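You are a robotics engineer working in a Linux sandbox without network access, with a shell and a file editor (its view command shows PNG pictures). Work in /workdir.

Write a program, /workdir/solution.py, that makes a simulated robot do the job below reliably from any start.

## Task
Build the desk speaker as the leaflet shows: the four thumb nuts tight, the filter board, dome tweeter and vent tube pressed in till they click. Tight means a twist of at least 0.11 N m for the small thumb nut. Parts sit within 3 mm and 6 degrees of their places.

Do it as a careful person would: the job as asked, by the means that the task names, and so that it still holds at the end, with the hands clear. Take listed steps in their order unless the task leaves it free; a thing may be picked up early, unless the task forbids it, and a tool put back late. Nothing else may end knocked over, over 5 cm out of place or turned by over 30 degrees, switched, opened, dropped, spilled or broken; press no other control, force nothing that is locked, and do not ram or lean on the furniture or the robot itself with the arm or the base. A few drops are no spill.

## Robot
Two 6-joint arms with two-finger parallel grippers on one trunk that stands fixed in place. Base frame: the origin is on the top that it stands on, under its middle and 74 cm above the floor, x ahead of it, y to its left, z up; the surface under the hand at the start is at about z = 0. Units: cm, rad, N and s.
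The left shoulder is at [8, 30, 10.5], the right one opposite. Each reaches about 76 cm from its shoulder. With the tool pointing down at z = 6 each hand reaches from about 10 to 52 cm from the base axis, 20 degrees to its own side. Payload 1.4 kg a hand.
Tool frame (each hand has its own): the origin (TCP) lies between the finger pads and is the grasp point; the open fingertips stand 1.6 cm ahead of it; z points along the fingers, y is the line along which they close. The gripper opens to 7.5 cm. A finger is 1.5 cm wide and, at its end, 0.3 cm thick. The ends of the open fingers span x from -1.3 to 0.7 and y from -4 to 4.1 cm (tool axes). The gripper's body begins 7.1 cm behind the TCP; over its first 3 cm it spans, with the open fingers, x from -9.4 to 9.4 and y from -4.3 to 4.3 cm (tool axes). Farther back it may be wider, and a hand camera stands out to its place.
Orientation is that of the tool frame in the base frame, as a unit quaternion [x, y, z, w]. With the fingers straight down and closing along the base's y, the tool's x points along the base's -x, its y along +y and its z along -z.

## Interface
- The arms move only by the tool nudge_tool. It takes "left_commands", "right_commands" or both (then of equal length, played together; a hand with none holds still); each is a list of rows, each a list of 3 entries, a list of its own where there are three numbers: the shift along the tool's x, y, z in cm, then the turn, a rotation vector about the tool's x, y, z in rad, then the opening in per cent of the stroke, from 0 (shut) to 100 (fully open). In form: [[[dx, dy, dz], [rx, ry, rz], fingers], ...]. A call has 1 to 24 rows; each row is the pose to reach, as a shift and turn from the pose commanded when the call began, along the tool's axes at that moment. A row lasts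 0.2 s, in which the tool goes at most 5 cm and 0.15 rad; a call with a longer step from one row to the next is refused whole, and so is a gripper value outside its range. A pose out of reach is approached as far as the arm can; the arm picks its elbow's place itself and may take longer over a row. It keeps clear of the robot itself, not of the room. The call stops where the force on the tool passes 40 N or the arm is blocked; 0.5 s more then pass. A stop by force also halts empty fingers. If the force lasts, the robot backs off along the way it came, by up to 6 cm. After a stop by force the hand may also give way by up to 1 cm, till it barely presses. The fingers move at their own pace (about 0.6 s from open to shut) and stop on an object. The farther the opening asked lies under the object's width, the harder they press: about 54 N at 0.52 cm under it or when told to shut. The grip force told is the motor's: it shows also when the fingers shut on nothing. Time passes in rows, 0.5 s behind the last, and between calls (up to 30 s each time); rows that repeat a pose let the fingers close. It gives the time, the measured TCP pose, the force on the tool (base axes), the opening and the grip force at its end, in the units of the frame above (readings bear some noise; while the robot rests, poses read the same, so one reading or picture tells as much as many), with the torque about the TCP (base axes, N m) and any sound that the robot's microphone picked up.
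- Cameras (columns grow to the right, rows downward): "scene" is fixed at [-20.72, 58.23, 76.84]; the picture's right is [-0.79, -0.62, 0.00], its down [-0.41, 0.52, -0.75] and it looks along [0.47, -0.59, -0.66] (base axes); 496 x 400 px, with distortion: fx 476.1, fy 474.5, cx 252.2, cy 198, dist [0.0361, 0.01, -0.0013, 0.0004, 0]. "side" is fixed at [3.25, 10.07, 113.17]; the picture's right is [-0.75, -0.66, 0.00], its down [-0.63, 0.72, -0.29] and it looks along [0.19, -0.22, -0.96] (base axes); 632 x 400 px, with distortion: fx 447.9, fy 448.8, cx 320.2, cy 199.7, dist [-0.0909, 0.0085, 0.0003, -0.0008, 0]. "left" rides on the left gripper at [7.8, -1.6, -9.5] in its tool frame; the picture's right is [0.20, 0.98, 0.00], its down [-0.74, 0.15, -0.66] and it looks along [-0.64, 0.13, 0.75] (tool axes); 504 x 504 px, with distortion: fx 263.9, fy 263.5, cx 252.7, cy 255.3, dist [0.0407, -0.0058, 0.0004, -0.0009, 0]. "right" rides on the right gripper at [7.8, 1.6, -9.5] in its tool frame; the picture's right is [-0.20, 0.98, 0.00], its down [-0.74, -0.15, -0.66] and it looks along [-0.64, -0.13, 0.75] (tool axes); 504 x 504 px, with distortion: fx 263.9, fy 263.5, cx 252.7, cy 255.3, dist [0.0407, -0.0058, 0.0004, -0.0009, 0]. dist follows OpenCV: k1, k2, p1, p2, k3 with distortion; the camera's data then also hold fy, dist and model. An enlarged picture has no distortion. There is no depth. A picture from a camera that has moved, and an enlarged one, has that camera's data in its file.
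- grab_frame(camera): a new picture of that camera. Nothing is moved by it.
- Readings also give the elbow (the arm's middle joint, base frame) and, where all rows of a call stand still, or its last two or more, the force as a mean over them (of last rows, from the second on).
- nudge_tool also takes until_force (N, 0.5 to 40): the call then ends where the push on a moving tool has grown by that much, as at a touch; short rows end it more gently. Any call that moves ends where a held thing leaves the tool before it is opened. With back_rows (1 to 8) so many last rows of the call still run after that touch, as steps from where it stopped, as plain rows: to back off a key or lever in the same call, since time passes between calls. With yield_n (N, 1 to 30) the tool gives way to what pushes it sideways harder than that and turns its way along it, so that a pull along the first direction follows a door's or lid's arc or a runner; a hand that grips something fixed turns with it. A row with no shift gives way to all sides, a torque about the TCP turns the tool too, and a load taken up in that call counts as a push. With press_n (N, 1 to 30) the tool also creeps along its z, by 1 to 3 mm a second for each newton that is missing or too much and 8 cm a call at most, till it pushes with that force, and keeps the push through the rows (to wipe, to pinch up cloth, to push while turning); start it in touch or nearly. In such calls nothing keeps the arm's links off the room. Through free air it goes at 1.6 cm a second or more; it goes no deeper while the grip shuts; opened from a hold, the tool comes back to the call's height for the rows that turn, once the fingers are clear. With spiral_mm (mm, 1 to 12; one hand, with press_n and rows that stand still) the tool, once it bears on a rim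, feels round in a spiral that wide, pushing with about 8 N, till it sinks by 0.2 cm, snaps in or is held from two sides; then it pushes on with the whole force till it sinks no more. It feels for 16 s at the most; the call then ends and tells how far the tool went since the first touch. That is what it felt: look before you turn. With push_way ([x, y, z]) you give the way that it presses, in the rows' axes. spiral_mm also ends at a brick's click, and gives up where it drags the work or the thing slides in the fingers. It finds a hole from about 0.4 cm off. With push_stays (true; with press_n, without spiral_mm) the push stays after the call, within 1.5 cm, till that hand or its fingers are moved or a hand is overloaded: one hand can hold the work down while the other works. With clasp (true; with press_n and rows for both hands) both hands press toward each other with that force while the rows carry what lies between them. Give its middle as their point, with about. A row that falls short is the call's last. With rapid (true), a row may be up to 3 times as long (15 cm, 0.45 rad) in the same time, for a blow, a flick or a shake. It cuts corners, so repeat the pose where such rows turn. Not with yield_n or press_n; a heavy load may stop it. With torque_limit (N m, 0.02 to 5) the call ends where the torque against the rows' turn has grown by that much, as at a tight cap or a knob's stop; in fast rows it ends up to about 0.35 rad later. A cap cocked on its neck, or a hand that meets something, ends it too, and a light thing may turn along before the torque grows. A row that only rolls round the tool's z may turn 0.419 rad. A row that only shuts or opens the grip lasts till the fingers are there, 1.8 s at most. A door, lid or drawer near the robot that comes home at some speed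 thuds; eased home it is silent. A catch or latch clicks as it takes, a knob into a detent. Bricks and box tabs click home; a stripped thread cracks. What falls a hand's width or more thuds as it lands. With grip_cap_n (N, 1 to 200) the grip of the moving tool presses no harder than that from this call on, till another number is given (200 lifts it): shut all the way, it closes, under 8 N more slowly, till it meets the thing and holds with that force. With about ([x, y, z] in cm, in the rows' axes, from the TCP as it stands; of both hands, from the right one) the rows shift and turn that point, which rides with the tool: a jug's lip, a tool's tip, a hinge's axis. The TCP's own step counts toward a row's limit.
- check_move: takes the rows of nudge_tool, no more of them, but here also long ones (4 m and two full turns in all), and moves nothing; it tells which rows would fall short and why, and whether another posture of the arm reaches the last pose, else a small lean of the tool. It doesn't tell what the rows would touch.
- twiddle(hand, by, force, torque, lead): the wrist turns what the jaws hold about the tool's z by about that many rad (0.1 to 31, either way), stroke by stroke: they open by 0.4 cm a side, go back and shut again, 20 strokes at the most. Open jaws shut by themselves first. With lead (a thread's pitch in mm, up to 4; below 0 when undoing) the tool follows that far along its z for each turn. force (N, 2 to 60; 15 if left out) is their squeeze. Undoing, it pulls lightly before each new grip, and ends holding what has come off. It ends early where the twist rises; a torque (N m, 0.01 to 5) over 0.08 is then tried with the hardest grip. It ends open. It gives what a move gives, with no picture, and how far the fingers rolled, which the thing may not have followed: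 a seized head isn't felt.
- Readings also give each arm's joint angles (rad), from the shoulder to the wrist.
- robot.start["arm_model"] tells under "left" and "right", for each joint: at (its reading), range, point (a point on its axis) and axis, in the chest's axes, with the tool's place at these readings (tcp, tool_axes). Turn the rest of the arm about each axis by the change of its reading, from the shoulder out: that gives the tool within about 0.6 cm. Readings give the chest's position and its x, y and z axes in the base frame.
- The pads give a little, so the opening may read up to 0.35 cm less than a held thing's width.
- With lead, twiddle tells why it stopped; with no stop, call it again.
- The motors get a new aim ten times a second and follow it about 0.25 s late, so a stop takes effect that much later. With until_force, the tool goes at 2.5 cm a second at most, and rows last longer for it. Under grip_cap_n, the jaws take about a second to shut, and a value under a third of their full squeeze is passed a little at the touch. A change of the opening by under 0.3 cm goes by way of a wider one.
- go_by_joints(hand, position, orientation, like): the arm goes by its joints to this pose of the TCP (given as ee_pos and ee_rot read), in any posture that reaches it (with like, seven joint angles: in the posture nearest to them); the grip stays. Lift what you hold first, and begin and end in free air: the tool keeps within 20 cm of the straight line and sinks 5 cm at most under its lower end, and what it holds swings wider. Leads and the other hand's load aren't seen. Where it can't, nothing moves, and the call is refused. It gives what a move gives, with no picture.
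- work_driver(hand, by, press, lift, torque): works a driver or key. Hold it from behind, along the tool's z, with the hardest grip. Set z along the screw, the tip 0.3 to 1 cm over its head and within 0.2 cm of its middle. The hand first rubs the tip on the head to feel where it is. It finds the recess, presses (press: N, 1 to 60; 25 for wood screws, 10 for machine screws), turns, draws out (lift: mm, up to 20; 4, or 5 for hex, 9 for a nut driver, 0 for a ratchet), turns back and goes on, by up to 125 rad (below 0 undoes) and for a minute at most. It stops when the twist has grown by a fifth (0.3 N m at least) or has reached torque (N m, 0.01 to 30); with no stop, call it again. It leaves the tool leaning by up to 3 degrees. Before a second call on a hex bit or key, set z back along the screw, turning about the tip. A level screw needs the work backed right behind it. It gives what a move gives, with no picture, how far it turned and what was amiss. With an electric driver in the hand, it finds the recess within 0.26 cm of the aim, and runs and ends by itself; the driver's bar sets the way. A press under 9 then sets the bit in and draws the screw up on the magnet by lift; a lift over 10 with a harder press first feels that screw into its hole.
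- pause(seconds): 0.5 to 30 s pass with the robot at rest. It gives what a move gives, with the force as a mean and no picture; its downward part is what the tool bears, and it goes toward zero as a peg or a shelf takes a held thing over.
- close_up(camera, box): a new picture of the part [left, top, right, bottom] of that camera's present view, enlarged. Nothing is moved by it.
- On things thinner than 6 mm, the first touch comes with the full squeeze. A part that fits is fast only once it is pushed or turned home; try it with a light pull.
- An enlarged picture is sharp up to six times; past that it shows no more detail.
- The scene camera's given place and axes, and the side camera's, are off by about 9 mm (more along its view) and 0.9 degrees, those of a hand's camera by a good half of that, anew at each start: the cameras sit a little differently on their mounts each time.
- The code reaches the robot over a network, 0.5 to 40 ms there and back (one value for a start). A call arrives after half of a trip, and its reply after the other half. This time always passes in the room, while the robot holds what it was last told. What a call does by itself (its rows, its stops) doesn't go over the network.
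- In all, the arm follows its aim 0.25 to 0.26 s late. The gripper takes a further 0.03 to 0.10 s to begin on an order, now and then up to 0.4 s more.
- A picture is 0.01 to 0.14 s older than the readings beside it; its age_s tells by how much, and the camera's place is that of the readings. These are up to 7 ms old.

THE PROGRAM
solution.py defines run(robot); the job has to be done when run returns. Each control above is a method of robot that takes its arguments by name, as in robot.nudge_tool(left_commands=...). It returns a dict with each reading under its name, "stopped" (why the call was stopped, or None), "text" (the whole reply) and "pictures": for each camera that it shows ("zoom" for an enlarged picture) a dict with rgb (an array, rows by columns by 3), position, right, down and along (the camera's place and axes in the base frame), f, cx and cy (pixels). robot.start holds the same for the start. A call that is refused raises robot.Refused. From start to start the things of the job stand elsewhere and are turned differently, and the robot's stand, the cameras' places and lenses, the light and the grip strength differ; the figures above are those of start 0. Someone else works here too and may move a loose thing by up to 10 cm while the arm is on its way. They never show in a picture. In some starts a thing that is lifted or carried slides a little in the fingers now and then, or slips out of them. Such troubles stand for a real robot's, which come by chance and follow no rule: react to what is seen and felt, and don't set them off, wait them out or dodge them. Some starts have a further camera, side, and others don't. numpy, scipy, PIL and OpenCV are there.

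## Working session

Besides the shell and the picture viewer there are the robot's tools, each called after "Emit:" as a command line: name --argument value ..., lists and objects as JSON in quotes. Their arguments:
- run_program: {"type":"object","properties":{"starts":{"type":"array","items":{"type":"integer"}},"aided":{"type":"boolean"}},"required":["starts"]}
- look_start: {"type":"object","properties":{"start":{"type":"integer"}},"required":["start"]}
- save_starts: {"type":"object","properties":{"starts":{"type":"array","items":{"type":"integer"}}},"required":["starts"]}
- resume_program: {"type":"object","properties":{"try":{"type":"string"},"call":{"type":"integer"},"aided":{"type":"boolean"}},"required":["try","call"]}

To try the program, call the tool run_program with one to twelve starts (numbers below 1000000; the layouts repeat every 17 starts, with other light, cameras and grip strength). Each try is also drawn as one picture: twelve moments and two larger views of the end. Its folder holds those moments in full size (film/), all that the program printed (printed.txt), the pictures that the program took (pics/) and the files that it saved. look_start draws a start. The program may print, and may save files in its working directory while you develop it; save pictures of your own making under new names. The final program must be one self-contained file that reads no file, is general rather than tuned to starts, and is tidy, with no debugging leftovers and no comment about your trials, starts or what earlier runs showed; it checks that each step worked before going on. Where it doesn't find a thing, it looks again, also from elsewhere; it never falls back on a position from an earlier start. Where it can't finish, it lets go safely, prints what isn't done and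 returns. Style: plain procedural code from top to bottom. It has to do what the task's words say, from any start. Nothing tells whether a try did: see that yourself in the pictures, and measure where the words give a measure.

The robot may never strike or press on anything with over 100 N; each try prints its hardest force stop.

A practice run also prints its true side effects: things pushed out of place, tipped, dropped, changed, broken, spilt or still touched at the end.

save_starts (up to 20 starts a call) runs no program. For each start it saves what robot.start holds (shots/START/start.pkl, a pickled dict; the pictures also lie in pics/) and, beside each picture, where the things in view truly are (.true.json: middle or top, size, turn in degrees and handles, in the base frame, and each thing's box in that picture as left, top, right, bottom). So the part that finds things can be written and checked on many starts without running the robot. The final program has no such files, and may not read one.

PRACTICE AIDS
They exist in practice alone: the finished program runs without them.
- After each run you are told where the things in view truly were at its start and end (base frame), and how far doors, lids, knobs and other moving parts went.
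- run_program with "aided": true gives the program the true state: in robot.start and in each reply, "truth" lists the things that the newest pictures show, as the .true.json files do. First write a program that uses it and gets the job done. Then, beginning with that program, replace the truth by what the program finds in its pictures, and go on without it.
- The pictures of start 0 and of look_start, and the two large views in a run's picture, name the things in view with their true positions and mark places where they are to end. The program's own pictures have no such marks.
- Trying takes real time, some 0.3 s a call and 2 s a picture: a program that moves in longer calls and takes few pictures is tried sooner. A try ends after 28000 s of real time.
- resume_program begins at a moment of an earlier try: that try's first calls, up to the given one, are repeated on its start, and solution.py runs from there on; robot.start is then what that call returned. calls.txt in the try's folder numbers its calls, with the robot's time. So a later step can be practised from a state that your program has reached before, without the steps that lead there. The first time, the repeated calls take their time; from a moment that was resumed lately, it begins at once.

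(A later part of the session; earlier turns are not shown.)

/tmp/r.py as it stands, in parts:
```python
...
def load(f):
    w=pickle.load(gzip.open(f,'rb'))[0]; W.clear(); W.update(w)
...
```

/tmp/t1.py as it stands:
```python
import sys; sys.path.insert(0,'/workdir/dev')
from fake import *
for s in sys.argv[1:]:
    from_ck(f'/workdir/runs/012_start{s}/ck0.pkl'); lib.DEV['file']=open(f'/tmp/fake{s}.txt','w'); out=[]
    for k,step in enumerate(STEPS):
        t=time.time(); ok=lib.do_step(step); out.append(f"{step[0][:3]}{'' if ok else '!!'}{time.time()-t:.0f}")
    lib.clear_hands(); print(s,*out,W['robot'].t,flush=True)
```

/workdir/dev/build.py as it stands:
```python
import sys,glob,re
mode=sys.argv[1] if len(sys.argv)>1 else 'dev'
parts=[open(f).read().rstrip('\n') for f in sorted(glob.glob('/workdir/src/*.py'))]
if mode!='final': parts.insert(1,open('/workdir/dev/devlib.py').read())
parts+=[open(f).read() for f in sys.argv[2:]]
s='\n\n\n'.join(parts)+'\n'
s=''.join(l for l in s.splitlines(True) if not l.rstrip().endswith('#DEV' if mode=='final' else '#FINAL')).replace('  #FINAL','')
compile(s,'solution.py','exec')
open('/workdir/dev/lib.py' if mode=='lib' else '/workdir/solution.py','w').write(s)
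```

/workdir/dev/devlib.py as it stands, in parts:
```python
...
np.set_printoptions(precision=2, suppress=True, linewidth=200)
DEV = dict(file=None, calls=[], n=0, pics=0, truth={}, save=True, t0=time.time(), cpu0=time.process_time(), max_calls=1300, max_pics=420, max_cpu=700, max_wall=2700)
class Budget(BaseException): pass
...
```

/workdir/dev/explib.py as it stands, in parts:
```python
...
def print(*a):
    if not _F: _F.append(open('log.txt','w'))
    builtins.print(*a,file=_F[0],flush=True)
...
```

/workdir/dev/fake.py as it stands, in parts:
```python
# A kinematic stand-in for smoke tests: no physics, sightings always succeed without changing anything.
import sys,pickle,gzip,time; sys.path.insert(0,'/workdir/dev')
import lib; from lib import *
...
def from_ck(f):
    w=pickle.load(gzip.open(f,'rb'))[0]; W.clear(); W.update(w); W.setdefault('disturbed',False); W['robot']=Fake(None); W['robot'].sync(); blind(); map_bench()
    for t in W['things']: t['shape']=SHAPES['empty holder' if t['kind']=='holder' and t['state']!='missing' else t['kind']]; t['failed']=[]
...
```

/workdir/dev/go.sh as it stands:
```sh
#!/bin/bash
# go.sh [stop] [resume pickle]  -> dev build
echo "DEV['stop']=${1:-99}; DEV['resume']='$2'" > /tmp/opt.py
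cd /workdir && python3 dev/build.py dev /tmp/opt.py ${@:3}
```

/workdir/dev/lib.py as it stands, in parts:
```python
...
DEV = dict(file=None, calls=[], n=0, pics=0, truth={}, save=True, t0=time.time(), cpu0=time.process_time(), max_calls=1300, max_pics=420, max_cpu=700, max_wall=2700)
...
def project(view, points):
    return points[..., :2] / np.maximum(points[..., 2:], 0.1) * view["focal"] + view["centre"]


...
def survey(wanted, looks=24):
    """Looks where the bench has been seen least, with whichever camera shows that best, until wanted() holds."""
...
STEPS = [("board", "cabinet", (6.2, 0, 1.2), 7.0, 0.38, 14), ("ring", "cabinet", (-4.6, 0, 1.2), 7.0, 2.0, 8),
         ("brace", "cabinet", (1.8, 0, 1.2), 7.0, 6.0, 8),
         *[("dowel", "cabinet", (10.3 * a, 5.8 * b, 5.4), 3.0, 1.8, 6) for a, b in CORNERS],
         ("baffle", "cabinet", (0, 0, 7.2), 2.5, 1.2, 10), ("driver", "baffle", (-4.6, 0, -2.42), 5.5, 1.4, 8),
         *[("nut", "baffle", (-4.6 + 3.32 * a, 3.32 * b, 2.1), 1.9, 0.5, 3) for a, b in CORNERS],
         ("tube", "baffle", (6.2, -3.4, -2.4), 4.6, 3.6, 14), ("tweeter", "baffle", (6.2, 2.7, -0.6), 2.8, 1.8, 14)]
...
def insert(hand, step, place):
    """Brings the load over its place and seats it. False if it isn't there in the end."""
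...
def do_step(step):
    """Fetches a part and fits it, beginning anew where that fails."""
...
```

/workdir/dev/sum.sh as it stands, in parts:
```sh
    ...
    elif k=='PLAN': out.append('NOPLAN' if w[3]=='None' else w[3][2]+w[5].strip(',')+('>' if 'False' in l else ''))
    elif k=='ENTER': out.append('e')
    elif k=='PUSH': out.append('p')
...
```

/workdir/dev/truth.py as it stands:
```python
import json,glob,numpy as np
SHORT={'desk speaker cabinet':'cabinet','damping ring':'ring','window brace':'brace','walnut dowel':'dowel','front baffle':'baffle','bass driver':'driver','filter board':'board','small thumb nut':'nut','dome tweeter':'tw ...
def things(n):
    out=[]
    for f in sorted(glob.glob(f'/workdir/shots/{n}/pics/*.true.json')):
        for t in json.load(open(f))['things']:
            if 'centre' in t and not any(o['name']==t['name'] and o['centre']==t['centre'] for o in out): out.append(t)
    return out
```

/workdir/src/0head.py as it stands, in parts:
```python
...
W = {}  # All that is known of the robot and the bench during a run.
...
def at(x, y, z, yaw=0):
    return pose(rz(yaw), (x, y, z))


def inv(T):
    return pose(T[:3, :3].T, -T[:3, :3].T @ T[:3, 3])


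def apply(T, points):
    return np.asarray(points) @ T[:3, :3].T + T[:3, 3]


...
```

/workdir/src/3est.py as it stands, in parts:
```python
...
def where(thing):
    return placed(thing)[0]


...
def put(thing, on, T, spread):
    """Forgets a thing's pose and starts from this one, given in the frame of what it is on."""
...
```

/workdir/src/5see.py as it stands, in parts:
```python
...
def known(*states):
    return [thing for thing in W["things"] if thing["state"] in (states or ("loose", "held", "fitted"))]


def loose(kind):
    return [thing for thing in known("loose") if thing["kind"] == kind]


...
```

```bash
cd /workdir; for f in runs/01[0-5]_start*/log.txt; do grep -H "left the tool" $f | sed 's/.*runs.//; s/log.txt//' | cut -c1-210; done; python3 - <<'E'
import pickle,glob
for f in sorted(glob.glob('/workdir/runs/01[2-5]_start*/calls.pkl')):
    c=pickle.load(open(f,'rb'))
    for k,(n,a,r) in enumerate(c):
        if 'left the tool' in str(r.get('stopped')): print(f[14:26],k+1,r['stopped'][:400]); break
    else: continue
    break
E
```

```text
012_start0/:[235] nudge_tool left t=415.4 rows 6  at [33.35 26.26  6.37] lag [-10.22   3.69   7.43] F [1.1, 0.2, 1.1] gap 0.01 39.6 stopped in row 2 (left hand): the held thing left the tool; th
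013_start6/:[190] nudge_tool right t=345.0 rows 24 {'rapid': True, 'grip_cap_n': 200} at [22.73 -9.06 10.9 ] lag [-1.06  0.7  -0.02] F [-1.0, -0.8, -1.5] gap 0.01 43.1 stopped in row 24 (right hand): the held t
013_start6/:[191] STROKE cap 200 span 240 turned 104 foot 8.8 tilt 0 seen None z 0.031 t 345.0 M [-0.04, 0.05, -0.04] F [-1.0, -0.8, -1.5] grip 43.1 0.01 off [-0.17 -1.33  0.53] q6lag 0.404 stopped in row 24 (r
013_start6/:[192] nudge_tool right t=351.8 rows 24 {'rapid': True, 'grip_cap_n': 200} at [22.19 -9.59 10.88] lag [-0.45  1.21 -0.03] F [-1.7, -1.3, -0.8] gap 0.01 42.6 stopped in row 24 (right hand): the held t
013_start6/:[193] STROKE cap 200 span 240 turned 5 foot 8.8 tilt 0 seen None z 0.031 t 351.8 M [-0.03, 0.0, -0.01] F [-1.7, -1.3, -0.8] grip 42.6 0.01 off [-0.93 -1.02  0.51] q6lag 0.241 stopped in row 24 (righ
014_start55/:[858] nudge_tool left t=1441.7 rows 4  at [51.47 58.45  6.19] lag [0.1  0.08 0.06] F [-5.0, -4.7, -1.1] gap 0.01 38.1 stopped in row 4 (left hand): the held thing left the tool; th stops so far: 6,
014_start59/:[69] nudge_tool left t=138.1 rows 13  at [33.38 17.61  5.34] lag [-0.05 -0.05 -0.35] F [-4.0, 0.8, -1.0] gap 0.0 36.4 stopped in row 8 (left hand): the held thing left the tool; th heard: snap
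014_start60/:[370] nudge_tool left t=716.2 rows 7  at [60.04 20.55  6.08] lag [-10.18  -3.68  15.22] F [-2.0, -1.1, -0.5] gap 0.01 38.3 stopped in row 1 (left hand): the held thing left the tool; th
014_start60/:[467] nudge_tool left t=875.6 rows 5  at [34.69 51.61  5.25] lag [0.22 0.1  0.68] F [0.6, -0.4, 0.1] gap 0.0 38.8 stopped in row 5 (left hand): the held thing left the tool; th
014_start61/:[66] nudge_tool right t=141.9 rows 7  at [ 44.39 -20.36   6.37] lag [ -6.67 -10.01  13.74] F [-0.4, -0.1, 0.5] gap 0.01 41.9 stopped in row 1 (right hand): the held thing left the tool; t
014_start63/:[258] nudge_tool left t=416.0 rows 6  at [16.48 42.61  9.44] lag [ 3.4  -2.35  4.18] F [0.8, 0.2, -0.3] gap 0.0 42.4 stopped in row 2 (left hand): the held thing left the tool; th
012_start0/c 235 stopped in row 2 (left hand): the held thing left the tool; the commanded pose is now the measured one
```

```bash
cd /workdir; cat > /tmp/t5.py <<'E'
import sys; sys.path.insert(0,'/workdir/dev')
from fake import *
from truth import things, SHORT
s=int(sys.argv[1]); from_ck(f'/workdir/runs/015_start{s}/ck0.pkl'); lib.DEV['file']=open(f'/tmp/fake{s}.txt','w'); out=[]
lib.snap=lambda name,*a:dict(camera=W['cameras'][name])
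for t in things(s%17):
    k=SHORT.get(t['name']); c=np.array(t['centre'])
    if k in('tweeter','dowel','nut') and not any(np.linalg.norm(where(x)[:2,3]-c[:2])<2 for x in loose(k)):
        th=next((x for x in known('missing') if x['kind']==k),None)
        if th: put(th,None,at(c[0],c[1],0),[.05]*3+[.002]*3); th['state']='loose'; print('added',k,c)
if s%17==2:
    for k,p in(('dowel',(24,10)),('dowel',(20,5)),('dowel',(28,-12)),('dowel',(16,8)),('nut',(20,-8)),('nut',(40,-25))):
        th=next((x for x in known('missing') if x['kind']==k),None)
        if th: put(th,None,at(*p,0),[.05]*3+[.002]*3); th['state']='loose'; print('made up',k,p)
print([(t['kind'],where(t)[:2,3].round(0).tolist()) for t in known()])
_drag=lib.drag
def drag(t): W['robot'].width=.6; return _drag(t)
lib.drag=drag
for k,step in enumerate(STEPS):
    t=time.time(); ok=lib.do_step(step); print(f"{step[0][:3]}{'' if ok else '!!'}{time.time()-t:.0f}",end=' ',flush=True)
    if k==0:
        for v in W['views']: v['masks'][...,0]|=(v['masks'][...,2]==0)*np.uint8(0)
E
(timeout 560 python3 /tmp/t5.py 36 > /tmp/o36 2>&1 & timeout 560 python3 /tmp/t5.py 30 > /tmp/o30 2>&1; wait); cat /tmp/o36; echo; cat /tmp/o30; grep -h "PLAN\|BRING\|DRAG\|no route\|blocked" /tmp/fake36.txt | cut -c1-110; echo; grep -h "PLAN\|BRING\|DRAG\|no route\|blocked" /tmp/fake30.txt| cut -c1-110
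```

```text
[0] leaflet 1.1 False
added tweeter [ 81.4 -26.4   1.4]
[('cabinet', [49.0, 15.0]), ('baffle', [66.0, -12.0]), ('holder', [30.0, 0.0]), ('driver', [76.0, 8.0]), ('brace', [30.0, -0.0]), ('ring', [14.0, -22.0]), ('tweeter', [81.0, -26.0]), ('tube', [50.0, -3.0]), ('board', [2.0, -15.0]), ('nut', [34.0, -15.0]), ('nut', [44.0, -17.0]), ('nut', [24.0, 11.0]), ('nut', [14.0, 3.0]), ('dowel', [34.0, -9.0]), ('dowel', [17.0, 7.0]), ('dowel', [28.0, -19.0]), ('dowel', [5.0, -5.0])]
boa4 rin4 bra1 dow1 dow0 dow3 dow1 baf2 dri3 nut3 nut2 nut2 nut3 tub1 twe3 
[0] leaflet 1.4174418 (array([ 44., -26.]), np.float64(-87.00000000000001))
added dowel [48.6  2.6  1.5]
added dowel [-5.7 -4.6  1.5]
added tweeter [70.4 -5.6  1.4]
[('cabinet', [47.0, -13.0]), ('baffle', [74.0, -18.0]), ('holder', [24.0, -5.0]), ('driver', [56.0, 15.0]), ('brace', [24.0, -5.0]), ('ring', [6.0, -10.0]), ('tweeter', [70.0, -6.0]), ('tube', [20.0, -19.0]), ('board', [27.0, -20.0]), ('nut', [30.0, 3.0]), ('nut', [31.0, -8.0]), ('nut', [-1.0, -26.0]), ('nut', [11.0, 9.0]), ('dowel', [27.0, 13.0]), ('dowel', [35.0, -24.0]), ('dowel', [49.0, 3.0]), ('dowel', [-6.0, -5.0])]
boa2 rin3 bra0 dow1 dow1 dow0 dow34 baf1 dri0 nut1 nut1 nut1 nut4 tub0 twe1 [0] BRING ('left', 0, array([30., 27.,  0.]))
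[16] PLAN board ('right', 0, 0, 0, False, 0.83)
[30] PLAN board ('left', 1, 0, 12, True, 1.01)
[48] PLAN ring ('right', 0, 0, 0, False, 0.67)
[60] PLAN ring ('left', 0, 8, 14, True, 0.77)
[74] PLAN brace ('left', 0, 0, 0, True, 0.65)
[86] PLAN dowel ('left', 0, 0, 20, True, 0.41)
[98] PLAN dowel ('left', 0, 16, 20, True, 0.81)
[111] PLAN dowel ('left', 0, -16, 0, True, 1.39)
[124] PLAN dowel ('left', 0, 24, 20, True, 1.15)
[136] PLAN baffle ('right', 2, 24, 12, False, 2.55)
[148] PLAN baffle ('left', 2, 24, 12, True, 2.74)
[161] PLAN driver None
[161] DRAG driver ('left', array([-4.92,  6.31, -0.  ]))
[170] PLAN driver ('left', 0, 56, 23, True, 1.84)
[183] PLAN nut ('left', 0, 0, 21, True, 0.41)
[212] PLAN nut ('left', 0, 0, 19, True, 0.38)
[241] PLAN nut ('left', 0, 24, 20, True, 1.0)
[270] PLAN nut ('left', 0, 36, 21, True, 1.42)
[298] PLAN tube ('left', 0, 24, 22, True, 1.13)
[310] PLAN tweeter None
[310] DRAG tweeter ('right', array([-15.98,  -0.76,  -0.  ]))
[320] PLAN tweeter ('right', 0, 36, 0, False, 1.32)
[332] PLAN tweeter ('left', 0, 0, 14, True, 0.6)

[0] BRING ('left', 32, array([33., 24.,  0.]))
[11] PLAN board ('right', 0, 0, 12, False, 1.02)
[24] PLAN board ('left', 0, 16, 0, True, 1.18)
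[39] PLAN ring ('left', 0, 0, 22, True, 0.57)
[52] PLAN brace ('left', 0, 0, 0, True, 0.97)
[64] PLAN dowel ('left', 0, 0, 21, True, 0.39)
[76] PLAN dowel ('left', 0, 16, 22, True, 0.95)
[88] PLAN dowel ('left', 0, 40, 20, True, 1.38)
[101] PLAN dowel ('left', 0, -39, 11, True, 2.3)
[118] PLAN baffle ('right', 2, 40, 12, False, 2.75)
[130] PLAN baffle ('left', 0, 8, 0, True, 1.55)
[144] PLAN driver ('left', 0, 24, 0, True, 1.17)
[157] PLAN nut ('left', 0, 0, 21, True, 0.44)
[185] PLAN nut ('left', 0, 0, 19, True, 0.43)
[213] PLAN nut ('left', 0, 8, 20, True, 0.63)
[245] PLAN nut ('right', 0, -24, 6, False, 1.72)
[259] PLAN nut ('left', 0, 0, 15, True, 0.62)
[290] PLAN tube ('left', 0, 24, 19, True, 0.96)
[302] PLAN tweeter None
[302] DRAG tweeter ('right', array([-15.55,   3.77,  -0.  ]))
[312] PLAN tweeter ('left', 0, 32, 22, True, 1.45)
```

```bash
cd /workdir; for s in 62 66 67; do echo == $s; grep -h "STROKE\|SWING\|TIGHTENED" runs/014_start$s/log.txt | awk '{ if ($2=="STROKE") {match($0,/\[[^]]*\] \[/); s=$0; sub(/.*STROKE /,"",s); split(s,a,/[][,]/); split(a[1],b," "); printf "%s:%s ", b[2], a[4]+0} else print "\n" substr($0,1,150) }'; done
```

```text
== 62

[408] SWING left -0.13962634015954636 4.4505895925855405
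22:0.03 22:0.03 22:0.04 22:0.02 22:0.08 22:0.04 22:0.06 22:0.02 22:0.08 42:0.28 42:0.27 
[429] TIGHTENED 2 -0.006228702007530895 TRUE in cabinet [-7.88 -3.19  9.5 ] foot [8.8, 10.2] yaw -80 tilt 0 cabinet [31.7, 22.6, 3.6] -87.0

[452] SWING left 0.0 4.188790204786391
22:0.09 22:0.03 22:0.04 22:0.07 22:0.03 22:0.05 22:0.03 22:0.05 22:0.03 22:0.12 42:0.15 42:0.16 42:0.16 22:0.11 42:0.11 42:0.15 42:0.13 22:0.13 42:0.13 42:0.12 42:0.16 22:0.17 42:0.19 42:0.15 42:0.07 22:0.17 42:0.21 42:0.15 
[490] TIGHTENED 1 -0.04252464501559805 TRUE in cabinet [-7.83  3.41  9.5 ] foot [8.8, 10.2] yaw 263 tilt 0 cabinet [31.7, 22.6, 3.6] -87.0

[490] SWING left -0.13962634015954636 4.319689898685966
42:0.27 42:0.26 
[502] TIGHTENED 2 -0.061397201323745154 TRUE in cabinet [-7.83  3.41  9.5 ] foot [8.8, 10.2] yaw 262 tilt 0 cabinet [31.7, 22.6, 3.6] -87.0

[527] SWING left -0.13962634015954636 4.4505895925855405
22:0.03 22:0.03 22:0.01 22:0.05 22:0.02 22:0.05 22:0.08 22:0.03 22:0.17 42:0.24 42:0.24 
[548] TIGHTENED 2 -0.02030228331356332 TRUE in cabinet [-1.27 -3.24  9.5 ] foot [8.8, 10.2] yaw 77 tilt 0 cabinet [31.7, 22.6, 3.6] -87.0

[569] SWING left -0.13962634015954636 4.319689898685965
22:0.08 22:0.05 22:0.05 22:0.07 22:-0.03 22:0.06 22:0.05 22:0.04 22:0.12 42:0.17 42:0.16 42:0.11 22:0.11 42:0.12 42:0.15 42:0.16 22:0.09 42:0.15 42:0.15 42:0.14 22:0.13 42:0.14 42:0.14 42:0.18 22:0.14 42:0.17 42:0.25 
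[606] TIGHTENED 1 -0.0531989206207677 TRUE in cabinet [-1.23  3.37  9.5 ] foot [8.8, 10.2] yaw 9 tilt 0 cabinet [31.7, 22.6, 3.6] -87.0

[606] SWING left 0.0 4.057890510886816
42:0.2 42:0.27 42:0.18 42:0.28 
[620] TIGHTENED 2 -0.051157977728371495 TRUE in cabinet [-1.13  3.36  9.5 ] foot [8.8, 10.2] yaw 9 tilt 0 cabinet [31.7, 22.6, 3.6] -87.0
== 66

[301] SWING left -0.13962634015954636 4.581489286485115
22:0.05 22:0.04 22:0.04 22:0.09 22:0.06 22:0.06 22:0.05 22:0.09 22:0.03 42:0.37 42:0.29 
[322] TIGHTENED 2 -0.00159429842561698 TRUE in cabinet [-7.9  -3.39  9.5 ] foot [8.8, 10.2] yaw -139 tilt 0 cabinet [29.0, 26.9, 3.6] 6.0

[346] SWING left -0.13962634015954636 4.71238898038469
22:0.02 22:0.05 22:0.05 22:0.02 22:0.05 22:0.06 22:0.02 22:0.09 22:0.11 42:0.16 42:0.3 42:0.39 
[375] TIGHTENED 2 -0.0024224980076801295 TRUE in cabinet [-7.9   3.24  9.5 ] foot [8.8, 10.2] yaw 152 tilt 0 cabinet [29.0, 26.9, 3.6] 6.0

[400] SWING left -0.13962634015954636 4.4505895925855405
22:0.06 22:0.05 22:0.06 22:0.05 22:-0.02 22:0.02 22:0.02 22:0.03 22:0.19 42:0.31 42:0.19 42:0.15 42:0.12 42:0.17 42:0.13 42:0.16 42:0.13 42:0.12 42:0.16 42:0.2 42:0.28 
[431] TIGHTENED 2 -0.05822897111183645 TRUE in cabinet [-1.36 -3.38  9.5 ] foot [8.8, 10.2] yaw -124 tilt 0 cabinet [29.0, 26.9, 3.6] 6.0

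[466] SWING left -0.13962634015954636 4.450589592585541
22:0.04 22:0.07 22:0.05 22:0.04 22:-0.01 22:0.06 22:0.06 22:0.07 22:0.14 42:0.23 42:0.36 
[487] TIGHTENED 2 -0.03454905448583956 TRUE in cabinet [-1.26  3.35  9.5 ] foot [8.8, 10.2] yaw 90 tilt 0 cabinet [29.0, 26.9, 3.6] 6.0
== 67

[284] SWING left -0.13962634015954636 4.45058959258554
22:0.07 22:0.09 22:0.06 22:0.05 22:0.04 22:0.02 22:0.07 22:0.05 22:0.14 42:0.24 42:0.23 
[305] TIGHTENED 2 -0.0024094030200285665 TRUE in cabinet [-8.03 -3.34  9.5 ] foot [8.8, 10.2] yaw 215 tilt 0 cabinet [25.3, 22.1, 3.6] -143.0

[328] SWING left 0.0 4.188790204786391
22:0.05 22:0.03 22:0.07 22:0.05 22:0.02 22:0.09 22:0.04 22:0.05 22:0.1 22:0.17 42:0.12 42:0.16 42:0.24 42:0.29 
[352] TIGHTENED 2 -0.06204526257933063 TRUE in cabinet [-7.91  3.46  9.5 ] foot [8.8, 10.2] yaw 205 tilt 0 cabinet [25.3, 22.1, 3.6] -143.0

[374] SWING left 0.0 4.319689898685966
22:0.08 22:0.04 22:0.08 22:0.06 22:0.06 22:0.06 22:0.08 22:0.04 22:0.05 42:0.19 42:0.08 42:0.16 22:0.12 42:0.16 42:0.16 42:0.12 22:0.14 42:0.14 42:0.18 42:0.22 42:0.16 42:0.14 42:0.22 
[407] TIGHTENED 2 -0.05402795210451794 TRUE in cabinet [-1.27 -3.18  9.5 ] foot [8.8, 10.2] yaw 151 tilt 0 cabinet [25.3, 22.2, 3.6] -143.0

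[435] SWING left 0.0 4.188790204786391
22:0.01 22:0.06 22:0.07 22:0.05 22:0.05 22:0.04 22:0.07 22:0.08 22:0.08 22:0.1 42:0.28 42:0.34 
[457] TIGHTENED 2 -0.037005816488467236 TRUE in cabinet [-1.33  3.38  9.5 ] foot [8.8, 10.2] yaw 66 tilt 0 cabinet [25.3, 22.2, 3.6] -143.0
```

```bash
cd /workdir; cat > /tmp/t6.py <<'E'
import sys; sys.path.insert(0,'/workdir/dev')
from fake import *
from_ck('/workdir/runs/015_start78/ck6.pkl')
W['unseen'][:]=1
def snap(name,points=None):
    cam=W['cameras'][name]
    if points is not None:
        uv=project(cam,apply(inv(where(cam)),points)); print('  tile px',uv.min(0),uv.max(0))
    return name
lib.snap=snap
lib.note_call=lambda *a:None
t=time.time(); survey(lambda:False,10); print(time.time()-t)
E
(timeout 300 python3 /tmp/t6.py | cut -c1-150 > /tmp/o1 2>&1 & timeout 500 python3 /tmp/t1.py 3 4 8 12 5 0 > /tmp/o2 2>&1; wait); cat /tmp/o1 /tmp/o2
```

```text
[0] leaflet 1.7303488 (array([54., 22.]), np.float64(0.0))
[0] tile side 654.1126885553028 [ 28.  -19.    0.5]
  tile px [370.79 181.33] [458.71 265.97]
[0] tile scene 596.3968630945408 [ 43.  -15.    0.5]
  tile px [177.17 247.24] [345.24 418.01]
[0] tile side 577.1582546076202 [24.  50.   0.5]
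  tile px [139.87 188.99] [233.9  274.67]
[0] travel left [ 1.03  0.05  1.48  1.25  1.62 -0.8 ] 33
[0] scan left 1317.6820045629768
[0] tile scene 577.1582546076202 [24.  50.   0.5]
  tile px [240.22  24.61] [369.6  127.59]
[0] travel left [ 1.03  0.34  1.21  1.27  1.61 -1.2 ] 17
[0] scan left 1329.6856560328665
[0] tile side 538.6810376337788 [ 57.  -20.    0.5]
  tile px [372.74  98.76] [455.62 174.07]
[0] travel left [ 1.21 -0.04  1.48  1.23  1.59 -0.01] 26
[0] scan left 1166.6642121508496
[0] travel left [1.1  0.05 1.48 1.25 1.55 0.78] 13
[0] scan left 1217.547925913315
[0] tile scene 500.2038206599375 [47.  71.   0.5]
  tile px [352.4    1.68] [474.74  99.14]
7.255921125411987
[0] leaflet 1.643721 (array([50., -1.]), np.float64(0.0))
3 boa0 rin1 bra1 dow1 dow0 dow0 dow0 baf1 dri1 nut2 nut2 nut2 nut2 tub0 twe0 636.7999999999994
4 boa0 rin2 bra0 dow0 dow0 dow0 dow!!14 baf0 dri0 nut1 nut1 nut1 nut1 tub0 twe1 679.7999999999989
8 boa1 rin0 bra0 dow0 dow0 dow0 dow0 baf0 dri1 nut1 nut1 nut1 nut1 tub0 twe0 648.3999999999991
12 boa0 rin0 bra0 dow0 dow0 dow0 dow1 baf0 dri1 nut1 nut1 nut1 nut1 tub0 twe0 618.8999999999999
5 boa0 rin0 bra0 dow0 dow0 dow0 dow!!14 baf0 dri0 nut2 nut2 nut2 nut2 tub0 twe1 675.3999999999994
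0 boa1 rin1 bra0 dow0 dow0 dow0 dow!!12 baf0 dri0 nut1 nut1 nut1 nut1 tub0 twe0 641.699999999999
```

```bash
cd /workdir; for s in 4 5 0; do echo $s $(grep -c "PLAN dowel" /tmp/fake$s.txt) $(grep -c "PLAN dowel None" /tmp/fake$s.txt) $(grep -c "scan\|tile" /tmp/fake$s.txt); done; sed -i 's/max_calls=1300, max_pics=420, max_cpu=700, max_wall=2700/max_calls=1400, max_pics=560, max_cpu=900, max_wall=3200/' dev/devlib.py; python3 - <<'E'
s=open('/workdir/dev/sum.sh').read()
s=s.replace("    elif k=='ENTER'","    elif k in('DRAG','BRING'): out.append(f' {k}{\"(none)\" if w[-1] in (\"None\",\"False\") else \"\"} ')\n    elif k=='tile': out.append('.')\n    elif k=='scan': out.append(',')\n    elif k=='ENTER'")
open('/workdir/dev/sum.sh','w').write(s)
E
dev/go.sh; tail -3 solution.py
```

```text
4 3 0 24
5 3 0 24
0 3 0 24

DEV['stop']=99; DEV['resume']=''
```

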